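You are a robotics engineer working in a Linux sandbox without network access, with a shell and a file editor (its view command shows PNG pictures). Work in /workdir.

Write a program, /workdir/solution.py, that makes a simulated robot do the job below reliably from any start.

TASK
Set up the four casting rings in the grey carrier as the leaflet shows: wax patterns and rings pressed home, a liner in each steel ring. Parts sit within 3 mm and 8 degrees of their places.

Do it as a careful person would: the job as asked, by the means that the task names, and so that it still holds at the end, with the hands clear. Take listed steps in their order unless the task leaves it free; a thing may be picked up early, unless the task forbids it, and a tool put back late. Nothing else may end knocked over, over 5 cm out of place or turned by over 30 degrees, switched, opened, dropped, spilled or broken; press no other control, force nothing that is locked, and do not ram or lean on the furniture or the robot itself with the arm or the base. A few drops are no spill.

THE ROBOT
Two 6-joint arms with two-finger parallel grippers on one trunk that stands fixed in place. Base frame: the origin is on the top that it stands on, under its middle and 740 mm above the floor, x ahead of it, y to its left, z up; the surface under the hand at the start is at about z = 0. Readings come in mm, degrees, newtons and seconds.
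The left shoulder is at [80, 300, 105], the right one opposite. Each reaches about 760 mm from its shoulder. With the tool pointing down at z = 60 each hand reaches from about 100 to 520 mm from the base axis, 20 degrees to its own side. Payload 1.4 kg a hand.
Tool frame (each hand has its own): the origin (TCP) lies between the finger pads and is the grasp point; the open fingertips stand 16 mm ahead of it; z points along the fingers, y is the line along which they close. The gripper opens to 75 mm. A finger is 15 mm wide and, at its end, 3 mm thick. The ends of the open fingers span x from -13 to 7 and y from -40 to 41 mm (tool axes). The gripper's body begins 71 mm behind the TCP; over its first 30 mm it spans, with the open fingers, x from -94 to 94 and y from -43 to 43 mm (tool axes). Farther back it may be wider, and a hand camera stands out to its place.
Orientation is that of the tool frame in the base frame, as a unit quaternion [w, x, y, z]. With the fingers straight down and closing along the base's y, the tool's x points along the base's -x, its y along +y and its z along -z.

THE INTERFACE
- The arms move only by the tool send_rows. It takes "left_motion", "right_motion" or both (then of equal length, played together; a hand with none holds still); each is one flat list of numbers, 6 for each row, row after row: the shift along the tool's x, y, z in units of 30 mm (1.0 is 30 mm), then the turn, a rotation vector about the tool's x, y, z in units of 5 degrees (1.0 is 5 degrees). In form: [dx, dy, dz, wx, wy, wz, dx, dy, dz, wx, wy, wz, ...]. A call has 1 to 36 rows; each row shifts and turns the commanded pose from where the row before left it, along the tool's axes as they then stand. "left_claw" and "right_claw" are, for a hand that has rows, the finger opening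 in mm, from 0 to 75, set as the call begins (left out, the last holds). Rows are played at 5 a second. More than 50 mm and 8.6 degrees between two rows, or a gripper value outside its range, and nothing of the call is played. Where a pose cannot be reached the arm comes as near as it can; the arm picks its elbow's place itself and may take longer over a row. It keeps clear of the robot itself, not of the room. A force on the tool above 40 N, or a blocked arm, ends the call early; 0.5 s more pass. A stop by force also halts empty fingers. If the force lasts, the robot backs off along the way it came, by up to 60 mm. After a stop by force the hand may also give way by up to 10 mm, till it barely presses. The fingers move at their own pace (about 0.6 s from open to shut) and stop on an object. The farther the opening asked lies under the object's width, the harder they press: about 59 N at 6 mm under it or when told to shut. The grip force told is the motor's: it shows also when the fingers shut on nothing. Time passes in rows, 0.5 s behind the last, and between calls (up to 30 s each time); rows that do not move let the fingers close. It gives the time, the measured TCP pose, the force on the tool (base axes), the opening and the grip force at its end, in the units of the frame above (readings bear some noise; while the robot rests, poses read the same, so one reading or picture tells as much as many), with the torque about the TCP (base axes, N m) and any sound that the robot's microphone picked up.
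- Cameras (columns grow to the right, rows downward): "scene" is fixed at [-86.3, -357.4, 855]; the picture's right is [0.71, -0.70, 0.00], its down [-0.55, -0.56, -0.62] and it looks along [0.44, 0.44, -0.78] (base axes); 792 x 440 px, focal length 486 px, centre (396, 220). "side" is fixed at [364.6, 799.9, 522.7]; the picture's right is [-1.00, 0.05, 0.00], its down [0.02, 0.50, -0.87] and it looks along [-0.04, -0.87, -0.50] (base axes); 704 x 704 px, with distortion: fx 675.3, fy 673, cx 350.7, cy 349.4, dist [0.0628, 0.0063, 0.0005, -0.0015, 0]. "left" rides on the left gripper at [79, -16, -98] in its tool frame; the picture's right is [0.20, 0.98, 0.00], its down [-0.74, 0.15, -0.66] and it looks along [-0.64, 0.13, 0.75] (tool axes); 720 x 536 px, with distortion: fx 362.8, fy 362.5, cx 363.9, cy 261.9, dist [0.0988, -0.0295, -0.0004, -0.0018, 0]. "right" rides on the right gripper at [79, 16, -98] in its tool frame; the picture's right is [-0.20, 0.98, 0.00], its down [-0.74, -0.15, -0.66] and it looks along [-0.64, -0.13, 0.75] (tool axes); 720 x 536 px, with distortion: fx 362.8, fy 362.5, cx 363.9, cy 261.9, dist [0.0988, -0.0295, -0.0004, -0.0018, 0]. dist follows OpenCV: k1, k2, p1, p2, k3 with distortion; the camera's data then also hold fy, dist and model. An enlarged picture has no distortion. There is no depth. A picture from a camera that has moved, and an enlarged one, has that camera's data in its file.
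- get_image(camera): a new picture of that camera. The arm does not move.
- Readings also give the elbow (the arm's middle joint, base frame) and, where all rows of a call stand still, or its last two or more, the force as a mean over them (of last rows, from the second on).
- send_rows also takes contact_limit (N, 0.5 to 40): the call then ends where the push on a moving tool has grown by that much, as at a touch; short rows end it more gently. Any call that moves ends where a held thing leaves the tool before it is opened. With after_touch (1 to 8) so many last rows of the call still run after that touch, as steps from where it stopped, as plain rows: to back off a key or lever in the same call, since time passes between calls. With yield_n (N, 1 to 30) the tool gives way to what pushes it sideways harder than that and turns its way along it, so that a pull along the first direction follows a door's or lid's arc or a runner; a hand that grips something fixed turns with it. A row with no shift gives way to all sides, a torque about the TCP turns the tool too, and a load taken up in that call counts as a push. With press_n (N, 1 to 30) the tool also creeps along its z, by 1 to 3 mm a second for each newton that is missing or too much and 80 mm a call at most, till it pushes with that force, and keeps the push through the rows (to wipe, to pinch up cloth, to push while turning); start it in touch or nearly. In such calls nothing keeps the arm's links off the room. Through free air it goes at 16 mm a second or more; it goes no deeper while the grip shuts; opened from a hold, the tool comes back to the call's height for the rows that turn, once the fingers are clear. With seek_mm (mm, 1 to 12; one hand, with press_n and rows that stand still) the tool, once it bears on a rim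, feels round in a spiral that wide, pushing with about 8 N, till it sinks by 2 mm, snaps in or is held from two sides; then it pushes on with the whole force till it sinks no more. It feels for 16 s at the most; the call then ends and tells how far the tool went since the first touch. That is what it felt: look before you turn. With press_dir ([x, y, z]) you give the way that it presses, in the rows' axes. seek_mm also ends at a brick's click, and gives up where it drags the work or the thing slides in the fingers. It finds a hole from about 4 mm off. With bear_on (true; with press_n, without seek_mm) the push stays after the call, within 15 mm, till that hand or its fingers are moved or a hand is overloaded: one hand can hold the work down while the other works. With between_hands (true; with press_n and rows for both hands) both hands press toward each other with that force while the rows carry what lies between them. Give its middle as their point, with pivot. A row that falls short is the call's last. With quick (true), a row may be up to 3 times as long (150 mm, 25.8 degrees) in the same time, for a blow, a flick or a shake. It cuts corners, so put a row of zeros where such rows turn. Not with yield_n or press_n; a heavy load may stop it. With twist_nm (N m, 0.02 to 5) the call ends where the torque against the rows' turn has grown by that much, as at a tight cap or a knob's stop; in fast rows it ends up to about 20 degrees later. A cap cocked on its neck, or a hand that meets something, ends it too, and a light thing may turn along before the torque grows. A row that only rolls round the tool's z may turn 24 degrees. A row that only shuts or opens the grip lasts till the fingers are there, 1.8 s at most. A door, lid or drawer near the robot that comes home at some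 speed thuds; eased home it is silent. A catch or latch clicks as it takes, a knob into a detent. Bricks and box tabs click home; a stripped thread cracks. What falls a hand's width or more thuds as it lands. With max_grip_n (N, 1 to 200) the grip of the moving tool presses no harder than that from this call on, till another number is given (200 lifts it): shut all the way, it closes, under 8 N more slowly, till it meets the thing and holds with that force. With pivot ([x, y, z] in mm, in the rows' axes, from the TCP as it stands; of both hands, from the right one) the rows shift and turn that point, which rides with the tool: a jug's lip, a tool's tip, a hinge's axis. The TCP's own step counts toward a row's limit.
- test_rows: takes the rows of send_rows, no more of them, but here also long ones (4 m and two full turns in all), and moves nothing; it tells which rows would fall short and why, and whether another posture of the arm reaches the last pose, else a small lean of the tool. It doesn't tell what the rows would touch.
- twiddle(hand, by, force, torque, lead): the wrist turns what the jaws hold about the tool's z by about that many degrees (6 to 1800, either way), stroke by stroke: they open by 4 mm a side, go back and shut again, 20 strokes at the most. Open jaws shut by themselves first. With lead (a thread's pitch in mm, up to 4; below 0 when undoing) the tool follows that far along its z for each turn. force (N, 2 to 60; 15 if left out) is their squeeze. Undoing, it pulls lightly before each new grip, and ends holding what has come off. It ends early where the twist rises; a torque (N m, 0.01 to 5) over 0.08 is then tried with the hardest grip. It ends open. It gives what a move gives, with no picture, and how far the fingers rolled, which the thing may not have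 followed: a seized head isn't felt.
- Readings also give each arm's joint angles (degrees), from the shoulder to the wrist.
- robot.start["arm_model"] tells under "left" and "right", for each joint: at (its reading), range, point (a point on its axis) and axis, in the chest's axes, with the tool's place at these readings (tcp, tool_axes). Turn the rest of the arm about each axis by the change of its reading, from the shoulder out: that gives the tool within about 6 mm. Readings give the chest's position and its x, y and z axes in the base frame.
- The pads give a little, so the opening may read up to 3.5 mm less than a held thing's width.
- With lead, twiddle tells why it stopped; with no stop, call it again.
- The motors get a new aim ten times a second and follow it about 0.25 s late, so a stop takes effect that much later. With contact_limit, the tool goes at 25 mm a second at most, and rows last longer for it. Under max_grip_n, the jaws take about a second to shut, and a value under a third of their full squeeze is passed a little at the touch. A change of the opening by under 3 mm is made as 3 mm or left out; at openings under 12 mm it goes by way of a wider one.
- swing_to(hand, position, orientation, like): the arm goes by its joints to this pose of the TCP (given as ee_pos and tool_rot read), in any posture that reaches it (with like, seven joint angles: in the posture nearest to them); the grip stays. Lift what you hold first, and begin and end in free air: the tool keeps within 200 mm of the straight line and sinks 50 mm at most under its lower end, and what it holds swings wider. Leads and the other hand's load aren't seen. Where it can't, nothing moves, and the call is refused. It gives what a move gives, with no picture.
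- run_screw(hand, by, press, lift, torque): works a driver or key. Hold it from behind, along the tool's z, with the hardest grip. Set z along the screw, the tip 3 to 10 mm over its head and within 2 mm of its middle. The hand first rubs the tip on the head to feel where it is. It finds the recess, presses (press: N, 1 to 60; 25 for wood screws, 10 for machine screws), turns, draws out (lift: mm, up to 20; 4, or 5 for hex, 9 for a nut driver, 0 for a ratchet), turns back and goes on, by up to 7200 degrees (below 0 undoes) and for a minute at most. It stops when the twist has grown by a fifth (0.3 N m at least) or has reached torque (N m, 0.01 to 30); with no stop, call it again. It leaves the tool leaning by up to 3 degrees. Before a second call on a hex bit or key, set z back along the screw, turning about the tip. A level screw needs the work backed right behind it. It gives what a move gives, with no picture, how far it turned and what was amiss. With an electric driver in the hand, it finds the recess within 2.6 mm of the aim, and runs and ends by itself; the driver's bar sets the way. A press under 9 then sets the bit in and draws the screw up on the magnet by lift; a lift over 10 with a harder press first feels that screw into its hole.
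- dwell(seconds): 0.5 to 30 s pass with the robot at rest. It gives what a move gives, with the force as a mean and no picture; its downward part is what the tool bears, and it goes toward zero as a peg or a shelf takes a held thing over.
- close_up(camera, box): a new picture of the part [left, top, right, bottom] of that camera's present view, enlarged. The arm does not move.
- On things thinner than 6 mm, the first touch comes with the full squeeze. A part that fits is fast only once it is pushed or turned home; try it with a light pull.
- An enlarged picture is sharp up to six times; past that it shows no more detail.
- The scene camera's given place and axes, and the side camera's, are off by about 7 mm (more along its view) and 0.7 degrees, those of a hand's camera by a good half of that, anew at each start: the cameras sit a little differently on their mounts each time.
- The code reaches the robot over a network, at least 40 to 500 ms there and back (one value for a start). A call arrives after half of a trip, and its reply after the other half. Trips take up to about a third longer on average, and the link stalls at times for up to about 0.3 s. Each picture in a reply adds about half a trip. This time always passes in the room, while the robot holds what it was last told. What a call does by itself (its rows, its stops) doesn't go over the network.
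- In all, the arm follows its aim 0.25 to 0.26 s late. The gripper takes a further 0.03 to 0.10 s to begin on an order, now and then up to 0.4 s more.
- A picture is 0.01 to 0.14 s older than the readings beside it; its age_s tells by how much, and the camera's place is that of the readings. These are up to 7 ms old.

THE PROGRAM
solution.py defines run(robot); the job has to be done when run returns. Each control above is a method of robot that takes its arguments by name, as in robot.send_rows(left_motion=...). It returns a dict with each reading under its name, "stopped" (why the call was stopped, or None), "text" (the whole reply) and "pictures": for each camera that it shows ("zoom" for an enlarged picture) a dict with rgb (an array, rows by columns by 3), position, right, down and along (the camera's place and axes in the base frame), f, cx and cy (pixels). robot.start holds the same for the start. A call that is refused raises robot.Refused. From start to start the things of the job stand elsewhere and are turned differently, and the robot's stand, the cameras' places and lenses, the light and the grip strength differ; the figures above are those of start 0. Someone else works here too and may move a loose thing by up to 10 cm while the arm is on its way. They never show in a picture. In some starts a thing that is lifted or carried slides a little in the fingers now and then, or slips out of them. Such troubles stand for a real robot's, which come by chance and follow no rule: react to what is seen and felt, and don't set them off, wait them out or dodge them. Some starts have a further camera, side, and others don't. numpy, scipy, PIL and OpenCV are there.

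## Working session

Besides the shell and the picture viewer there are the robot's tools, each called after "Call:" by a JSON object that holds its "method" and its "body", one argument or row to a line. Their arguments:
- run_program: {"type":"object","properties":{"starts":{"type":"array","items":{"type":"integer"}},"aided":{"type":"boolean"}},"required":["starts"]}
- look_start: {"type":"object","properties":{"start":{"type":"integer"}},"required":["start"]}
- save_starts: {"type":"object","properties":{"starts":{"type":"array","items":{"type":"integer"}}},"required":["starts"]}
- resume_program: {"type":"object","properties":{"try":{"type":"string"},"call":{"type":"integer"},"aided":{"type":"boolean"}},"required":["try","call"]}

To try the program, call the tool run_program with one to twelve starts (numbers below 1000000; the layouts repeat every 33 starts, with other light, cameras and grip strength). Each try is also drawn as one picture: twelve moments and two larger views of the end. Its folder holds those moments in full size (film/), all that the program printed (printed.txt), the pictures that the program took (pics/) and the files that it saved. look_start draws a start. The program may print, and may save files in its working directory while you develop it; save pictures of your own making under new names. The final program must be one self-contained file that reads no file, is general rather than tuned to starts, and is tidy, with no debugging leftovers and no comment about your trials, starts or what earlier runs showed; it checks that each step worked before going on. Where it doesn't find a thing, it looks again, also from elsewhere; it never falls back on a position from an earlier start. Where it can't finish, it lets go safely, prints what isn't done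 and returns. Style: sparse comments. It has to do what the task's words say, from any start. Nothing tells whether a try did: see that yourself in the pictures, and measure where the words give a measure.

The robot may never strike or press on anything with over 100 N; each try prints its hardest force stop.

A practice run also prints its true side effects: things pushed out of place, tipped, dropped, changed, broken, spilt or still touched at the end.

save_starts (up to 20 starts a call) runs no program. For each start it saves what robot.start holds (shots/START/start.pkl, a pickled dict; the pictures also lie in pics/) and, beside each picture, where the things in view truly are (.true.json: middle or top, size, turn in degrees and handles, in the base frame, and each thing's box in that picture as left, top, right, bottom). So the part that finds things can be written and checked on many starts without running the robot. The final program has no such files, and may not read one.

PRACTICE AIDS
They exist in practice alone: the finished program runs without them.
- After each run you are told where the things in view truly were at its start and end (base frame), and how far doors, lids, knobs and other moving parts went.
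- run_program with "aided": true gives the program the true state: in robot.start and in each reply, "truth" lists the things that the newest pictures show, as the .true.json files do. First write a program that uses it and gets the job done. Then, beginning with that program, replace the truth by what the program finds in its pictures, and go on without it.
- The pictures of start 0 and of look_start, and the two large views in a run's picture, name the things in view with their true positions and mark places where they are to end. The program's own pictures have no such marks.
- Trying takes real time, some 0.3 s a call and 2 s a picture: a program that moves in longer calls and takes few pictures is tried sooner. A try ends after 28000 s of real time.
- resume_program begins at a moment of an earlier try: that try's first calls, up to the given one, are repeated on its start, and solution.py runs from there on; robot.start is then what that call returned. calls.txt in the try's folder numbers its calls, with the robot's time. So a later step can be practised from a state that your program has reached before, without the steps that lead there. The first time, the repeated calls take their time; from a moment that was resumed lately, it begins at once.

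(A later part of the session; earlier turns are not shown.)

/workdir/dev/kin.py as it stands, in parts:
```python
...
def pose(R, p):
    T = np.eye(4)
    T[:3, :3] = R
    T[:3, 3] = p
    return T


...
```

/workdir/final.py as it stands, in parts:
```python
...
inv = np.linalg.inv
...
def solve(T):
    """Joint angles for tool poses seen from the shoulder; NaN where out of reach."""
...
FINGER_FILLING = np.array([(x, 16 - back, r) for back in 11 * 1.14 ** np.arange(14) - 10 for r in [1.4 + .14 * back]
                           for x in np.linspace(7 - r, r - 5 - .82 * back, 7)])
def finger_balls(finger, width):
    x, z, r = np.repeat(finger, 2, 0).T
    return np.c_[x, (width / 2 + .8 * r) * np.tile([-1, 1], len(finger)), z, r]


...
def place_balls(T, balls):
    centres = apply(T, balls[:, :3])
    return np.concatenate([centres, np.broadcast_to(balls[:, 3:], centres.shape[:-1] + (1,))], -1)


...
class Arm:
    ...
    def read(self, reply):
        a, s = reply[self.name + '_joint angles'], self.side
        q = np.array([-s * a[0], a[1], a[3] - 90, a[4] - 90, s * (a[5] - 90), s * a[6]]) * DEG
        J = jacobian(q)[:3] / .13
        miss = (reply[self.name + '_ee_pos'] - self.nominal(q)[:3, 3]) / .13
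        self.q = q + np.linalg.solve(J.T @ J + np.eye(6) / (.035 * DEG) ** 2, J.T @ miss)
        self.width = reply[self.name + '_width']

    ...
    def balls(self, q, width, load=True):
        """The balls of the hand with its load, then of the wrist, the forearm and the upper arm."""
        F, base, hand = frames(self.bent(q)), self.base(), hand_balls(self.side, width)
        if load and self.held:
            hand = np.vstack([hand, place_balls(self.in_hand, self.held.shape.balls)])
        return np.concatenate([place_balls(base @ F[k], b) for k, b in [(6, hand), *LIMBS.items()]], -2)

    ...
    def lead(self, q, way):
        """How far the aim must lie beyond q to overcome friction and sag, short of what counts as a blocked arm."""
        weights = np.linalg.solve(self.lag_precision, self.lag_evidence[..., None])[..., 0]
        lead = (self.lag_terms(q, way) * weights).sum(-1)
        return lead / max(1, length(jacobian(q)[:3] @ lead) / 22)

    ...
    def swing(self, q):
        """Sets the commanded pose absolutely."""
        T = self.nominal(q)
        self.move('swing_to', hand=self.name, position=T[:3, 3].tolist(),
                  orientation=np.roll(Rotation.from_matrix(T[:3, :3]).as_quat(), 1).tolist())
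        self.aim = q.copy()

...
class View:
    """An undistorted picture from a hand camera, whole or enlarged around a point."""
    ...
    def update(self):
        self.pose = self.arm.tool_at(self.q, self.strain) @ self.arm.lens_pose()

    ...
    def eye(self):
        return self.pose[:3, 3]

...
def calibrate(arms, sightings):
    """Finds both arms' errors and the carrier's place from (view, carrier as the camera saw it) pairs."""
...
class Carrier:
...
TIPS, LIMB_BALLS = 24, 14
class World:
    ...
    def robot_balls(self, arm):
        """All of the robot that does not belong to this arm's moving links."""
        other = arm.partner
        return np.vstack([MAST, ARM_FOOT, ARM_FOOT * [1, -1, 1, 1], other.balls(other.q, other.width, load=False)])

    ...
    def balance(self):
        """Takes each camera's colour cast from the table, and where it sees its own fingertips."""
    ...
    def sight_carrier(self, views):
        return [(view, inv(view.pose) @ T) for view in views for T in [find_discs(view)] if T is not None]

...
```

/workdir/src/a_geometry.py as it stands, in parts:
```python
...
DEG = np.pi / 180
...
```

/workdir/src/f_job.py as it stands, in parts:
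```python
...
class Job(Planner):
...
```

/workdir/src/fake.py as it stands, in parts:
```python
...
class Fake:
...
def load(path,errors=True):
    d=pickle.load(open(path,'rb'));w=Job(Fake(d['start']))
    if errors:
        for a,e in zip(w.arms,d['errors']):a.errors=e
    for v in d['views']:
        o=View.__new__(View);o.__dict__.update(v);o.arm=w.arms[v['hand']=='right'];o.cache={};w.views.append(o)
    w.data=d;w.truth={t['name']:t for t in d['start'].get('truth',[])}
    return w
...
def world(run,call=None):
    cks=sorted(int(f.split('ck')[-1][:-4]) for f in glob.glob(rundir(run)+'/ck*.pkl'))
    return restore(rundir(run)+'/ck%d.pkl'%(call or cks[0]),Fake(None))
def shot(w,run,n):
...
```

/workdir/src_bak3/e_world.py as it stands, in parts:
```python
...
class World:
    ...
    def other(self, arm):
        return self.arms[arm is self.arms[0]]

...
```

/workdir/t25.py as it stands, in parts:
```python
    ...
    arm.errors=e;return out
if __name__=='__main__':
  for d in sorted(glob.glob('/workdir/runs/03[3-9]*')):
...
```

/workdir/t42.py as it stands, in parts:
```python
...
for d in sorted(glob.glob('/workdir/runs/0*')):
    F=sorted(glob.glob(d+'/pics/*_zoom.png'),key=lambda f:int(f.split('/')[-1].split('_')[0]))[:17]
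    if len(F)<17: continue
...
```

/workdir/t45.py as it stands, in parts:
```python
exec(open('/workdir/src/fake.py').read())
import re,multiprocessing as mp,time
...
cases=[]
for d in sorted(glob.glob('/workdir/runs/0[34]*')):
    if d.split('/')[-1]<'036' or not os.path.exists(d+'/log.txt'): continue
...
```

View /workdir/m2.png

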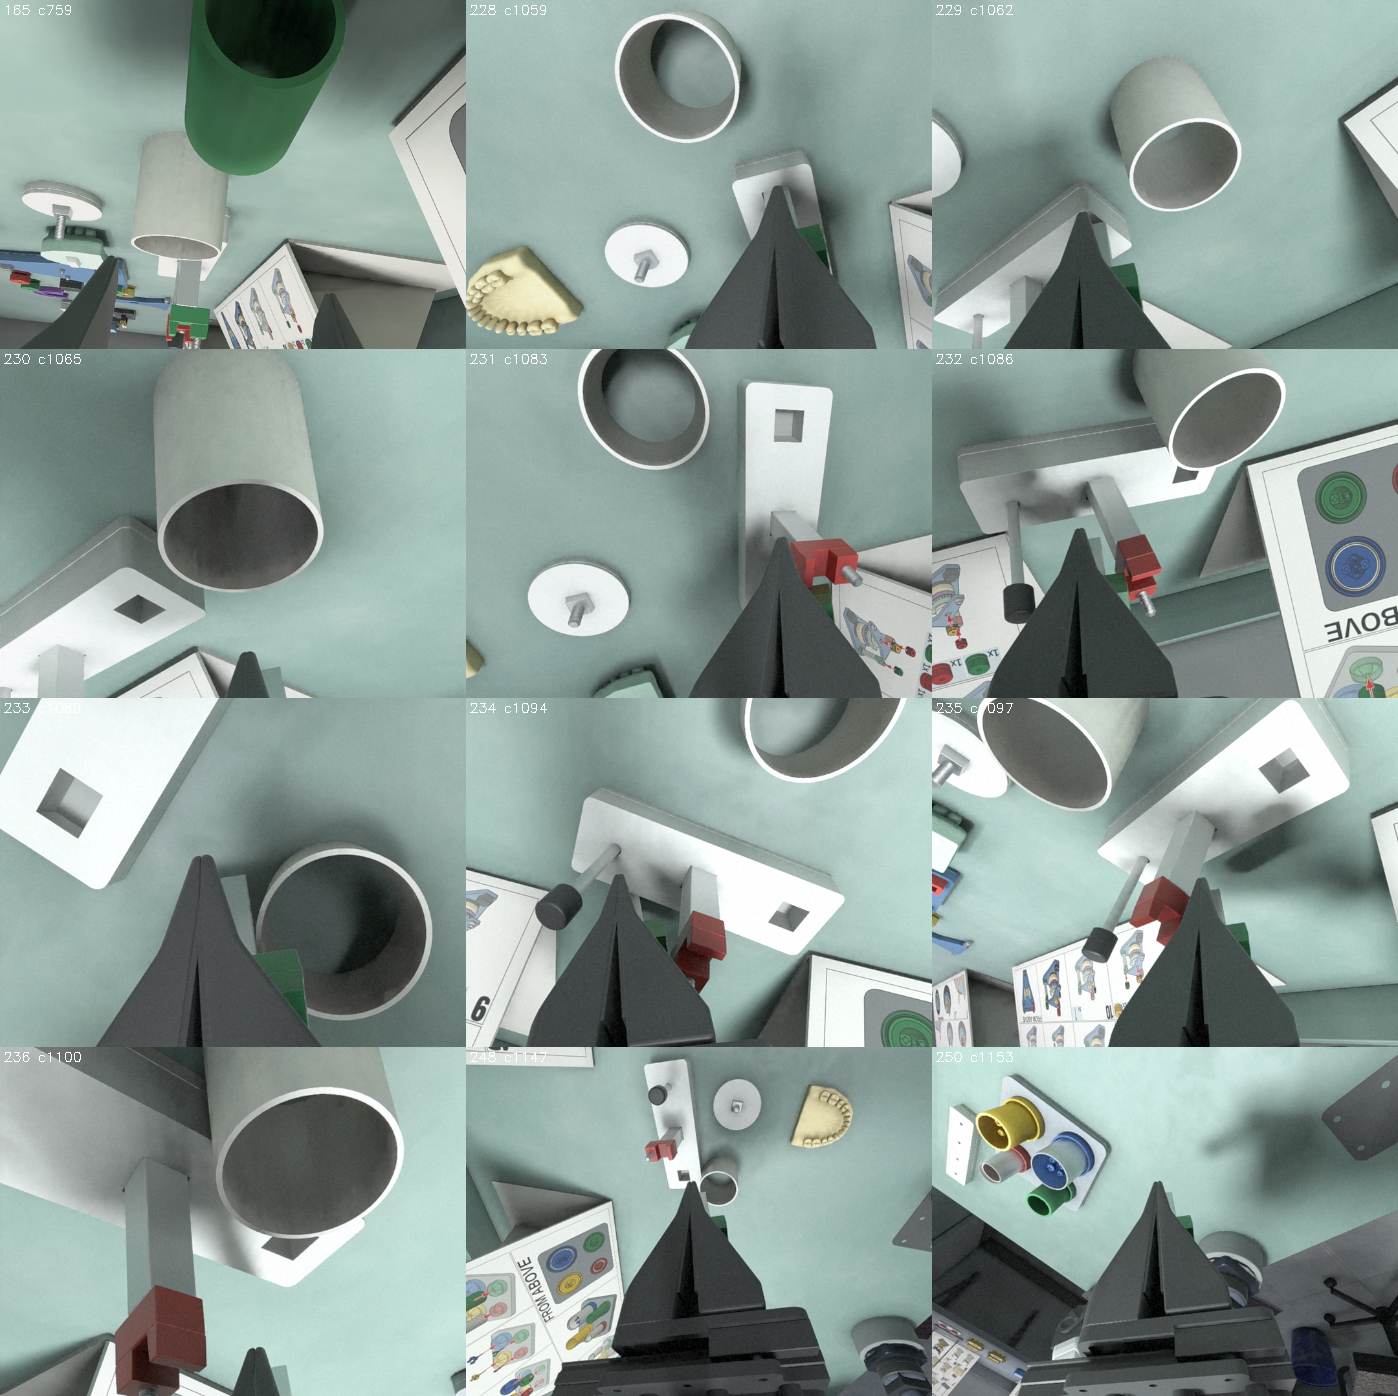

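```bash
cd /workdir && cat > t46.py <<'E'
exec(open('/workdir/src/fake.py').read())
import re
ims=[]
for d in sorted(glob.glob('/workdir/runs/0[34]*'))[::-1]:
    cks=sorted(int(f.split('ck')[-1][:-4]) for f in glob.glob(d+'/ck*.pkl'))
    if len(cks)<10: continue
    row=[]
    for c in (cks[0],cks[-2]):
        H=pickle.load(open(d+'/ck%d.pkl'%c,'rb'))['clutter']['height']
        im=cv2.applyColorMap(np.uint8(H[40:130,0:90]*2.3),cv2.COLORMAP_JET)*(H[40:130,0:90,None]>0)
        im=cv2.resize(np.ascontiguousarray(im[::-1,::-1]).astype(np.uint8),None,fx=1.9,fy=1.9,interpolation=cv2.INTER_NEAREST)
        cv2.putText(im,d.split('start')[-1]+' c%d'%c,(2,12),0,.4,(255,255,255),1);im[0]=im[:,0]=90
        row.append(im)
    ims.append(np.hstack(row))
ims=ims[:32];ims+=[0*ims[0]]*(-len(ims)%4)
cv2.imwrite('m1.png',np.vstack([np.hstack(ims[i:i+4]) for i in range(0,len(ims),4)]))
E
python3 t46.py
```

```text
(no output)
```

View /workdir/m1.png

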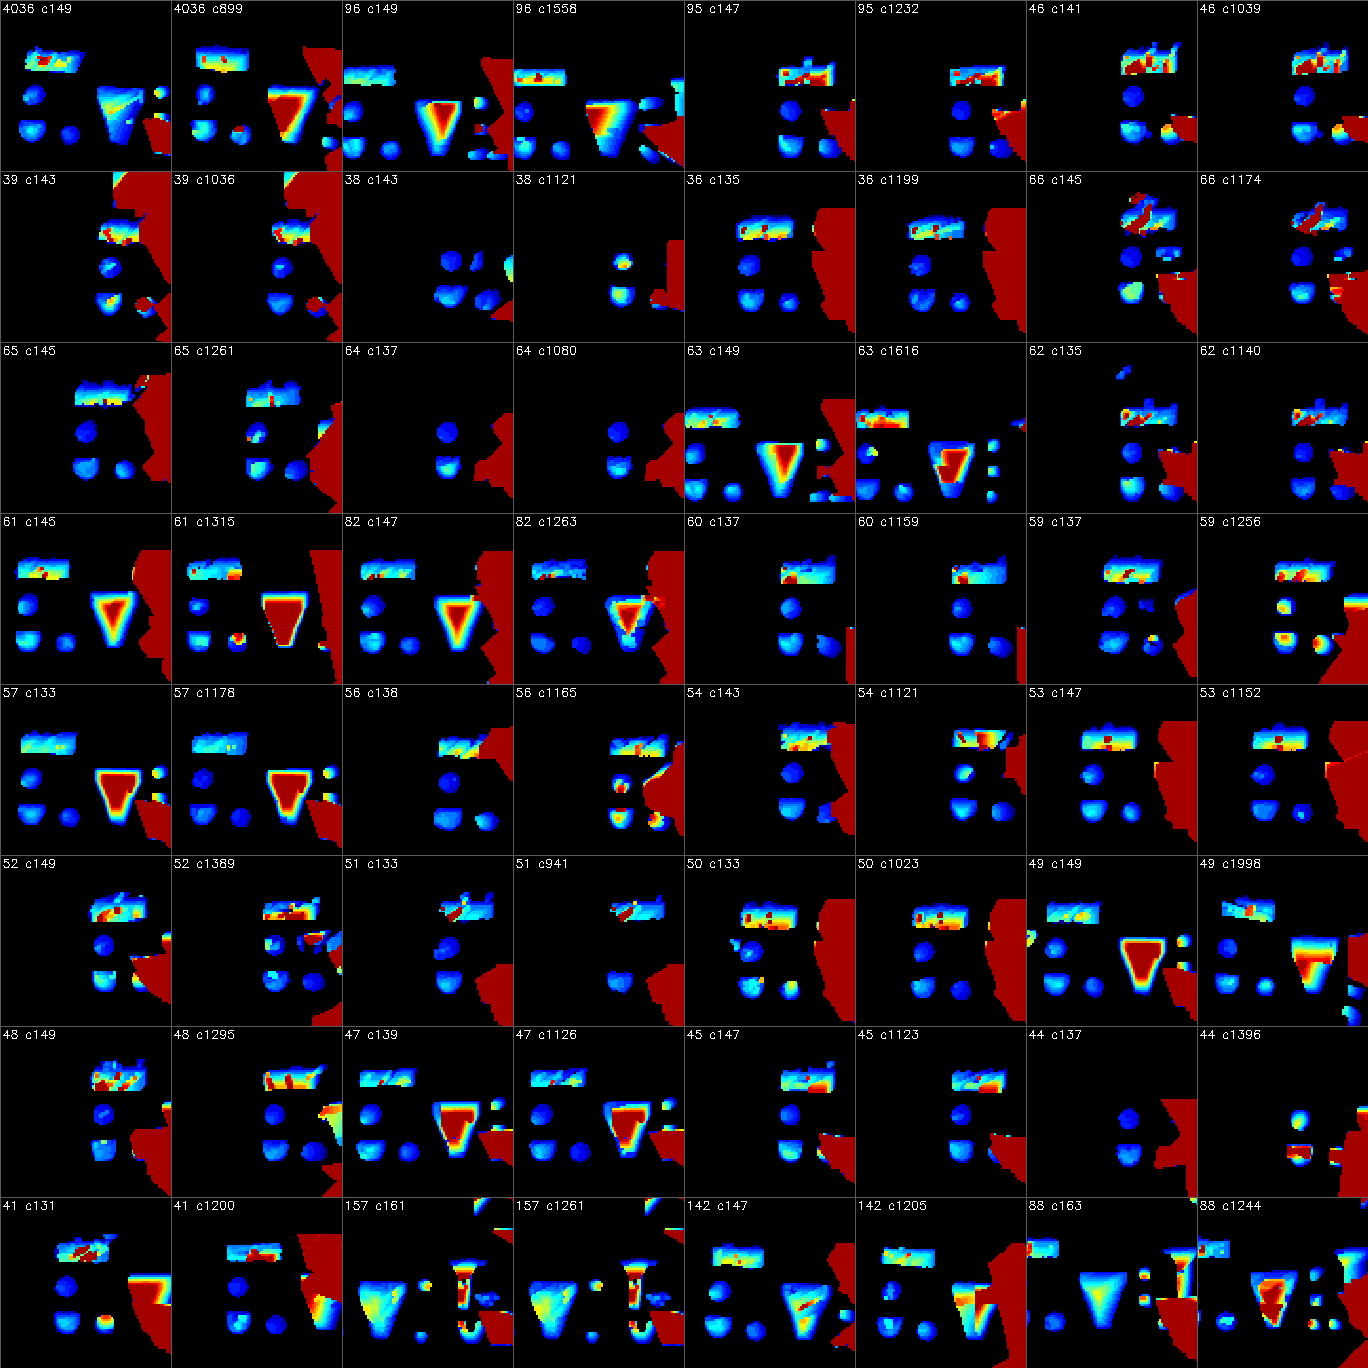

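```bash
cd /workdir && cat src/a_geometry.py; python3 - <<'E'
exec(open('/workdir/src/fake.py').read())
for r in ('042_start38','041_start64','037_start44','042_start39','040_start57'):
    w=world(r);print(r,w.carrier.pose[:2,3],[(l.pose[:2,3],round(np.arctan2(l.pose[1,0],l.pose[0,0])/DEG)) for l in w.leaflets])
E
ls shots | head -50 | tr '\n' ' '; ls shots/$(ls shots | head -1)/ shots/$(ls shots | head -1)/pics
```

```text
"""Sets up the four casting rings in the grey carrier. Lengths are in mm, angles in radians."""
import copy
import itertools
from collections import namedtuple

import cv2
import numpy as np
from scipy import ndimage
from scipy.optimize import least_squares
from scipy.spatial.transform import Rotation

DEG = np.pi / 180
X, Y, Z = 0, 1, 2
UP = np.array([0., 0., 1.])
rng = np.random.default_rng(0)
inv = np.linalg.inv


class Setback(Exception):
    """A step did not work and may be tried again."""


class Refusal(Setback):
    """The controller would not let an arm go that way."""


# A degenerate fit raises a ValueError.
FAILURES = Setback, ValueError


# ---------------------------------------------------------------- geometry

def shift(x=0., y=0., z=0.):
    x, y, z = np.broadcast_arrays(x, y, z)
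    T = np.tile(np.eye(4), x.shape + (1, 1))
    T[..., 0, 3], T[..., 1, 3], T[..., 2, 3] = x, y, z
    return T


def turn(axis, angle):
    T = np.tile(np.eye(4), np.shape(angle) + (1, 1))
    i, j = (axis + 1) % 3, (axis + 2) % 3
    T[..., i, i] = T[..., j, j] = np.cos(angle)
    T[..., j, i] = np.sin(angle)
    T[..., i, j] = -T[..., j, i]
    return T


def twist(v):
    """The pose for a shift and a rotation vector."""
    T = shift(*v[..., :3].T)
    T[..., :3, :3] = Rotation.from_rotvec(v[..., 3:]).as_matrix()
    return T


def nudged(T, x, pivot):
    """A pose shifted and turned in the frame of a pivot."""
    return pivot @ twist(x) @ inv(pivot) @ T


def untwist(T):
    return np.concatenate([T[..., :3, 3], Rotation.from_matrix(T[..., :3, :3]).as_rotvec()], -1)


def apply(T, points):
    points = np.asarray(points, float)
    origin = T[..., :3, 3] if points.ndim == 1 else T[..., None, :3, 3]
    return points @ np.swapaxes(T[..., :3, :3], -1, -2) + origin


def length(v):
    return np.linalg.norm(v, axis=-1)


def unit(v):
    return v / (length(v)[..., None] + 1e-12)


def lean(T):
    """The angle between a pose's z axis and the vertical."""
    return np.arccos(np.clip(T[..., 2, 2], -1, 1))


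def grid(*axes):
    return np.stack(np.meshgrid(*axes, indexing='ij'), -1).reshape(-1, len(axes))


def spokes(count):
    """Directions all round the z axis, and the tangents there."""
    return np.moveaxis(turn(Z, np.arange(count) * 2 * np.pi / count)[:, :3, :2], -1, 0)


def segment_distance(points, a, b):
    a, d = np.asarray(a, float), np.subtract(b, a)
    t = np.clip(((points - a) * d).sum(-1) / (d * d).sum(-1), 0, 1)
    return length(points - a - t[..., None] * d)


# ---------------------------------------------------------------- kinematics

LINKS = [((0, 0, 0), Z), ((20, 0, 0), Y), ((0, 0, 264), Y), ((245, 0, 60), Y), ((0, 0, -74), X), ((0, 0, 0), Z)]
DOWN = np.diag([-1., 1., -1., 1.])
FLANGE = DOWN @ shift(44, 0, 166.25)
MASSES = [(1, (0, 0, 132), 1.2), (2, (122, 0, 30), 1.), (3, (30, 0, -44), .5), (4, (0, 0, 0), .4), (6, (-40, 0, -95), .7)]


def frames(q):
    """The frames after each joint, then the tool's, seen from the shoulder."""
    T, out = np.eye(4), []
    for j, (offset, axis) in enumerate(LINKS):
        T = T @ shift(*offset) @ turn(axis, q[..., j])
        out.append(T)
    return out + [T @ FLANGE]


def solve(T):
    """Joint angles for tool poses seen from the shoulder; NaN where out of reach."""
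    wrist = T @ inv(FLANGE)
    x, y, z = np.moveaxis(wrist[..., :3, 3], -1, 0)
    heading = np.arctan2(y, x)
    M = turn(Z, -heading) @ wrist
    pitch = np.arctan2(M[..., 0, 2], M[..., 2, 2])
    r, z = np.hypot(x, y) - 20 + 74 * np.sin(pitch), z + 74 * np.cos(pitch)
    upper, fore = 264., np.hypot(245., 60.)
    cosine = (r * r + z * z - upper ** 2 - fore ** 2) / (2 * upper * fore)
    bend = np.arccos(np.where(abs(cosine) < 1, cosine, np.nan))
    shoulder = np.arctan2(r, z) - np.arctan2(fore * np.sin(bend), upper + fore * cosine)
    elbow = bend - np.arctan2(245., 60.)
    return np.stack([heading, shoulder, elbow, pitch - shoulder - elbow, -np.arcsin(np.clip(M[..., 1, 2], -1, 1)),
                     np.arctan2(M[..., 1, 0], M[..., 1, 1])], -1)


def jacobian(q, point=(0, 0, 0)):
    F = frames(q)
    axes = np.array([F[j][:3, axis] for j, (_, axis) in enumerate(LINKS)])
    levers = apply(F[6], point) - np.array([f[:3, 3] for f in F[:6]])
    return np.vstack([np.cross(axes, levers).T, axes.T])


def gravity(q):
    """The torque of the arm's weight on each joint, in N m."""
    F = frames(q)
    torque = np.zeros(np.shape(q))
    for k, centre, mass in MASSES:
        for j, (_, axis) in enumerate(LINKS[:k + 1]):
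            moment = np.cross(apply(F[k], centre) - F[j][..., :3, 3], UP * -.00981 * mass)
            torque[..., j] += (moment * F[j][..., :3, axis]).sum(-1)
    return torque


def tool_pose(point, yaw, tilt, roll=0.):
    """Fingers down at a point; a positive tilt points them toward the camera's side."""
    return shift(*np.moveaxis(np.asarray(point, float), -1, 0)) @ turn(Z, yaw) @ DOWN @ turn(Y, tilt) @ turn(X, roll)


# The robot's shape as balls: (x, z, radius) for a finger, (x, y, z, radius) otherwise.
FINGER = np.array([(5, 14, 2), (1, 14, 2), (-3, 14, 2), (4, 7, 3), (-2, 7, 3), (-8, 7, 3), (3, -1, 4), (-6, -1, 4),
                   (-14, -1, 4), (2, -11, 5), (-10, -11, 5), (-21, -11, 5), (0, -23, 7), (-15, -23, 7), (-29, -23, 7),
                   (-2, -37, 9), (-21, -37, 9), (-40, -38, 9), (-3, -54, 11), (-28, -54, 11), (-52, -50, 11),
                   (-68, -57, 11), (-85, -62, 11), (-3, -68, 11), (-28, -68, 11), (-55, -68, 11)], float)
BODY = np.array([(x, y, -76, 16) for x in (-82, -57, -32, -7) for y in (-27, 0, 27)] + [(-80, 0, -98, 18)]
                + [(-44, 0, z, 32) for z in (-100, -125, -150, -175)], float)
BRACKET = np.array([(x, -.14 * (x + 44), .14 * x - 121, 8) for x in range(-5, 71, 15)] + [(86, -18, -107, 18)], float)
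LIMBS = {3: np.array([(50, 0, -74, 38), (72, 0, -74, 36), (35, 0, -29, 34), (0, 0, 0, 42)], float),
         2: np.array([(245 * t, 0, 60 * t, 46) for t in (.8, .6, .4, .2, 0)]),
         1: np.array([(0, 0, 264 * t, 42) for t in (.8, .6, .4, .2, 0)])}


FINGER_FILLING = np.array([(x, 16 - back, r) for back in 11 * 1.14 ** np.arange(14) - 10 for r in [1.4 + .14 * back]
                           for x in np.linspace(7 - r, r - 5 - .82 * back, 7)])


def finger_balls(finger, width):
    x, z, r = np.repeat(finger, 2, 0).T
    return np.c_[x, (width / 2 + .8 * r) * np.tile([-1, 1], len(finger)), z, r]


def hand_balls(side, width):
    return np.vstack([finger_balls(FINGER, width), BODY, BRACKET * [1, side, 1, 1]])


def place_balls(T, balls):
    centres = apply(T, balls[:, :3])
    return np.concatenate([centres, np.broadcast_to(balls[:, 3:], centres.shape[:-1] + (1,))], -1)
042_start38 [287.66  11.44] [(array([519.,  -8.]), -1), (array([ 429., -548.]), 2)]
041_start64 [246.86  28.17] [(array([540.,  48.]), 0), (array([ 423., -536.]), 0)]
037_start44 [287.74  17.14] [(array([507., -36.]), 5), (array([ 420., -524.]), 2)]
042_start39 [294.25  29.48] [(array([537.,   0.]), -1)]
040_start57 [300.84 214.19] [(array([510., 184.]), -1), (array([ 498., -384.]), -2)]
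0 1 10 11 12 13 14 15 16 17 18 19 2 20 21 22 23 24 25 26 27 28 29 3 30 31 32 4 5 6 7 8 9 shots/0/:
pics
start.pkl

shots/0/pics:
000_left.json
000_left.png
000_left.true.json
000_right.json
000_right.png
000_right.true.json
000_scene.json
000_scene.png
000_scene.true.json
000_side.json
000_side.png
000_side.true.json
```

```bash
cd /workdir && cat > resurvey.py <<'E'
# rebuilds the first survey of a try from its saved pictures -> /tmp/sv/RUN.pkl
exec(open('/workdir/src/fake.py').read())
import json,multiprocessing as mp
def note(*a): pass
def cam(j): 
    T=np.eye(4);R=np.array([j['right'],j['down'],j['along']]).T;u,_,v=np.linalg.svd(R);T[:3,:3]=u@v;T[:3,3]=j['position'];return T
START=pickle.load(open('/workdir/runs/046_start4036/ck149.pkl','rb'))
def fresh():
    return Job(Fake(dict(START['start'],pictures={n:a['lens'] for n,a in zip(('left','right'),START['arms'])})))
PARK=lambda arm:np.array([55*arm.side,-25,5,-12,0,0])*DEG
def views_of(w,d,spec):
    V=[]
    for f,side,q,strain in spec:
        j=json.load(open(f[:-4]+'.json'));arm=w.arms[side<0];other=arm.partner
        other.q=other.aim=PARK(other);other.width=0;arm.q=q;arm.aim=q+strain;arm.width=0
        v=View.__new__(View);v.arm,v.q,v.strain,v.width=arm,q,strain,0
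        v.others=np.vstack([w.robot_balls(arm),place_balls(other.tool,finger_balls(FINGER_FILLING,0)),arm.balls(q,0)[-LIMB_BALLS:]])
        v.update();v.rgb=np.ascontiguousarray(cv2.imread(f)[...,::-1]);v.f=j['f'];v.centre=np.array([j['cx'],j['cy']]);v.cache={};V.append(v)
    return V
def build(d):
    name=d.split('/')[-1];w=fresh()
    F=sorted(glob.glob(d+'/pics/*_zoom.png'),key=lambda f:int(f.split('/')[-1].split('_')[0]))
    J=[json.load(open(f[:-4]+'.json')) for f in F]
    n=next(i for i,j in enumerate(J) if (j['f'],j['cx']) not in ((J[0]['f'],J[0]['cx']),(J[12]['f'],J[12]['cx'])))
    spec=[];last={}
    for f,j in zip(F[:n],J[:n]):
        side=1 if (j['f'],j['cx'])==(J[0]['f'],J[0]['cx']) else -1;arm=w.arms[side<0]
        q=solve(inv(arm.shoulder)@cam(j)@inv(arm.mount))
        strain=arm.lead(q,np.sign(q-last.get(side,PARK(arm))));last[side]=q
        spec.append((f,side,q,strain))
    return name,w,spec
def go(d):
    try:
        name,w,spec=build(d)
        if os.path.exists('/tmp/sv/%s.pkl'%name): return
        w.views=views_of(w,d,spec[:17]);w.balance();w.views=views_of(w,d,spec)
        S=w.sight_carrier(w.views);carrier,m=calibrate(w.arms,S)
        S=w.sight_carrier(views_of(w,d,spec));carrier,m=calibrate(w.arms,S)
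        pickle.dump(dict(spec=spec,errors=[a.errors for a in w.arms],cast=[a.cast for a in w.arms],carrier=carrier),open('/tmp/sv/%s.pkl'%name,'wb'))
        print(name,len(spec),len(S),np.percentile(m,80).round(1),carrier[:2,3],flush=True)
    except Exception as e: print(d,repr(e),flush=True)
def reload(name):
    D=pickle.load(open('/tmp/sv/%s.pkl'%name,'rb'));w=fresh()
    for a,e,c in zip(w.arms,D['errors'],D['cast']): a.errors,a.cast=e,c
    w.views=views_of(w,None,D['spec']);w.carrier=Carrier(D['carrier']);return w
if __name__=='__main__' and sys.argv[0].endswith('resurvey.py'):
    os.makedirs('/tmp/sv',exist_ok=True)
    with mp.Pool(2) as P: list(P.imap(go,sorted(d for a in sys.argv[1:] for d in glob.glob('/workdir/runs/'+a+'*'))))
E
time OMP_NUM_THREADS=1 python3 resurvey.py 048 047 042 041
```

```text
/workdir/runs/041_start61 IndexError('index -9223372036854775808 is out of bounds for axis 0 with size 540')
/workdir/runs/041_start62 IndexError('index -9223372036854775808 is out of bounds for axis 0 with size 540')
/workdir/runs/041_start64 IndexError('index -9223372036854775808 is out of bounds for axis 0 with size 540')
/workdir/runs/041_start63 IndexError('index -9223372036854775808 is out of bounds for axis 0 with size 540')
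/workdir/runs/041_start65 IndexError('index -9223372036854775808 is out of bounds for axis 0 with size 540')
/workdir/runs/041_start66 IndexError('index -9223372036854775808 is out of bounds for axis 0 with size 540')
/workdir/runs/042_start36 IndexError('index -9223372036854775808 is out of bounds for axis 0 with size 540')
/workdir/runs/042_start38 IndexError('index -9223372036854775808 is out of bounds for axis 0 with size 540')
/workdir/runs/042_start39 IndexError('index -9223372036854775808 is out of bounds for axis 0 with size 540')
/workdir/runs/042_start46 IndexError('index -9223372036854775808 is out of bounds for axis 0 with size 540')
/workdir/runs/042_start95 IndexError('index -9223372036854775808 is out of bounds for axis 0 with size 540')
/workdir/runs/042_start96 IndexError('index -9223372036854775808 is out of bounds for axis 0 with size 540')
/workdir/runs/047_start4036 IndexError('index -9223372036854775808 is out of bounds for axis 0 with size 540')
/workdir/runs/047_start5019 IndexError('index -9223372036854775808 is out of bounds for axis 0 with size 540')
/workdir/runs/047_start5021 IndexError('index -9223372036854775808 is out of bounds for axis 0 with size 540')
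/workdir/runs/047_start5022 IndexError('index -9223372036854775808 is out of bounds for axis 0 with size 540')
/workdir/runs/047_start5027 IndexError('index -9223372036854775808 is out of bounds for axis 0 with size 540')
/workdir/runs/047_start5029 IndexError('index -9223372036854775808 is out of bounds for axis 0 with size 540')
/workdir/runs/048_start5032 IndexError('index -9223372036854775808 is out of bounds for axis 0 with size 540')
/workdir/runs/048_start5033 IndexError('index -9223372036854775808 is out of bounds for axis 0 with size 540')
/workdir/runs/048_start5036 IndexError('index -9223372036854775808 is out of bounds for axis 0 with size 540')
/workdir/runs/048_start5037 IndexError('index -9223372036854775808 is out of bounds for axis 0 with size 540')
/workdir/runs/048_start5040 IndexError('index -9223372036854775808 is out of bounds for axis 0 with size 540')
/workdir/runs/048_start5043 IndexError('index -9223372036854775808 is out of bounds for axis 0 with size 540')
/workdir/runs/048_start5045 IndexError('index -9223372036854775808 is out of bounds for axis 0 with size 540')
/workdir/runs/048_start5046 IndexError('index -9223372036854775808 is out of bounds for axis 0 with size 540')/workdir/src/c_view.py:60: RuntimeWarning: invalid value encountered in cast
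  np.array(image.shape[1::-1]) - 1).astype(int), -1, 0)
/workdir/src/c_view.py:60: RuntimeWarning: invalid value encountered in cast
  np.array(image.shape[1::-1]) - 1).astype(int), -1, 0)

real	0m16.255s
user	0m17.524s
sys	0m2.304s
```

```bash
cd /workdir; ls; cmp solution.py final_v2.py && echo same; wc -l src/*.py final_v2.py; cat resurvey.py
```

```text
dev
e1.py
exp_l1.py
final.py
final_v1.py
final_v2.py
m.py
m1.png
m2.png
o0.txt
o1.txt
pics
probe.py
rep.sh
replay.py
resurvey.py
runs
sheet.py
shots
solution.py
src
src_bak1
src_bak10
src_bak11
src_bak12
src_bak2
src_bak3
src_bak4
src_bak5
src_bak6
src_bak7
src_bak8
src_bak9
start0
t1.py
t10.py
t11.py
t12.py
t13.py
t14.py
t15.py
t16.py
t17.py
t18.py
t19.py
t2.py
t20.py
t21.py
t22.py
t23.py
t24.py
t25.py
t26.py
t27.py
t28.py
t29.py
t3.py
t30.py
t31.py
t32.py
t33.py
t34.py
t35.py
t36.py
t37.py
t38.py
t39.py
t4.py
t40.py
t41.py
t42.py
t43.py
t44.py
t45.py
t46.py
t5.pkl
t5.py
t5b.py
t6.py
t7.py
t8.py
t9.py
tidy.py
top.txt
tr.py
same
   184 src/a_geometry.py
   290 src/b_arm.py
   172 src/c_view.py
   220 src/d_shapes.py
   365 src/d_things.py
   300 src/e_world.py
    11 src/ed.py
   740 src/f_job.py
    33 src/fake.py
   109 src/x_dev.py
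  2242 final_v2.py
  4666 total
# rebuilds the first survey of a try from its saved pictures -> /tmp/sv/RUN.pkl
exec(open('/workdir/src/fake.py').read())
import json,multiprocessing as mp
def note(*a): pass
def cam(j): 
    T=np.eye(4);R=np.array([j['right'],j['down'],j['along']]).T;u,_,v=np.linalg.svd(R);T[:3,:3]=u@v;T[:3,3]=j['position'];return T
START=pickle.load(open('/workdir/runs/046_start4036/ck149.pkl','rb'))
def fresh():
    return Job(Fake(dict(START['start'],pictures={n:a['lens'] for n,a in zip(('left','right'),START['arms'])})))
PARK=lambda arm:np.array([55*arm.side,-25,5,-12,0,0])*DEG
def views_of(w,d,spec):
    V=[]
    for f,side,q,strain in spec:
        j=json.load(open(f[:-4]+'.json'));arm=w.arms[side<0];other=arm.partner
        other.q=other.aim=PARK(other);other.width=0;arm.q=q;arm.aim=q+strain;arm.width=0
        v=View.__new__(View);v.arm,v.q,v.strain,v.width=arm,q,strain,0
        v.others=np.vstack([w.robot_balls(arm),place_balls(other.tool,finger_balls(FINGER_FILLING,0)),arm.balls(q,0)[-LIMB_BALLS:]])
        v.update();v.rgb=np.ascontiguousarray(cv2.imread(f)[...,::-1]);v.f=j['f'];v.centre=np.array([j['cx'],j['cy']]);v.cache={};V.append(v)
    return V
def build(d):
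    name=d.split('/')[-1];w=fresh()
    F=sorted(glob.glob(d+'/pics/*_zoom.png'),key=lambda f:int(f.split('/')[-1].split('_')[0]))
    J=[json.load(open(f[:-4]+'.json')) for f in F]
    n=next(i for i,j in enumerate(J) if (j['f'],j['cx']) not in ((J[0]['f'],J[0]['cx']),(J[12]['f'],J[12]['cx'])))
    spec=[];last={}
    for f,j in zip(F[:n],J[:n]):
        side=1 if (j['f'],j['cx'])==(J[0]['f'],J[0]['cx']) else -1;arm=w.arms[side<0]
        q=solve(inv(arm.shoulder)@cam(j)@inv(arm.mount))
        strain=arm.lead(q,np.sign(q-last.get(side,PARK(arm))));last[side]=q
        spec.append((f,side,q,strain))
    return name,w,spec
def go(d):
    try:
        name,w,spec=build(d)
        if os.path.exists('/tmp/sv/%s.pkl'%name): return
        w.views=views_of(w,d,spec[:17]);w.balance();w.views=views_of(w,d,spec)
        S=w.sight_carrier(w.views);carrier,m=calibrate(w.arms,S)
        S=w.sight_carrier(views_of(w,d,spec));carrier,m=calibrate(w.arms,S)
        pickle.dump(dict(spec=spec,errors=[a.errors for a in w.arms],cast=[a.cast for a in w.arms],carrier=carrier),open('/tmp/sv/%s.pkl'%name,'wb'))
        print(name,len(spec),len(S),np.percentile(m,80).round(1),carrier[:2,3],flush=True)
    except Exception as e: print(d,repr(e),flush=True)
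def reload(name):
    D=pickle.load(open('/tmp/sv/%s.pkl'%name,'rb'));w=fresh()
    for a,e,c in zip(w.arms,D['errors'],D['cast']): a.errors,a.cast=e,c
    w.views=views_of(w,None,D['spec']);w.carrier=Carrier(D['carrier']);return w
if __name__=='__main__' and sys.argv[0].endswith('resurvey.py'):
    os.makedirs('/tmp/sv',exist_ok=True)
    with mp.Pool(2) as P: list(P.imap(go,sorted(d for a in sys.argv[1:] for d in glob.glob('/workdir/runs/'+a+'*'))))
```

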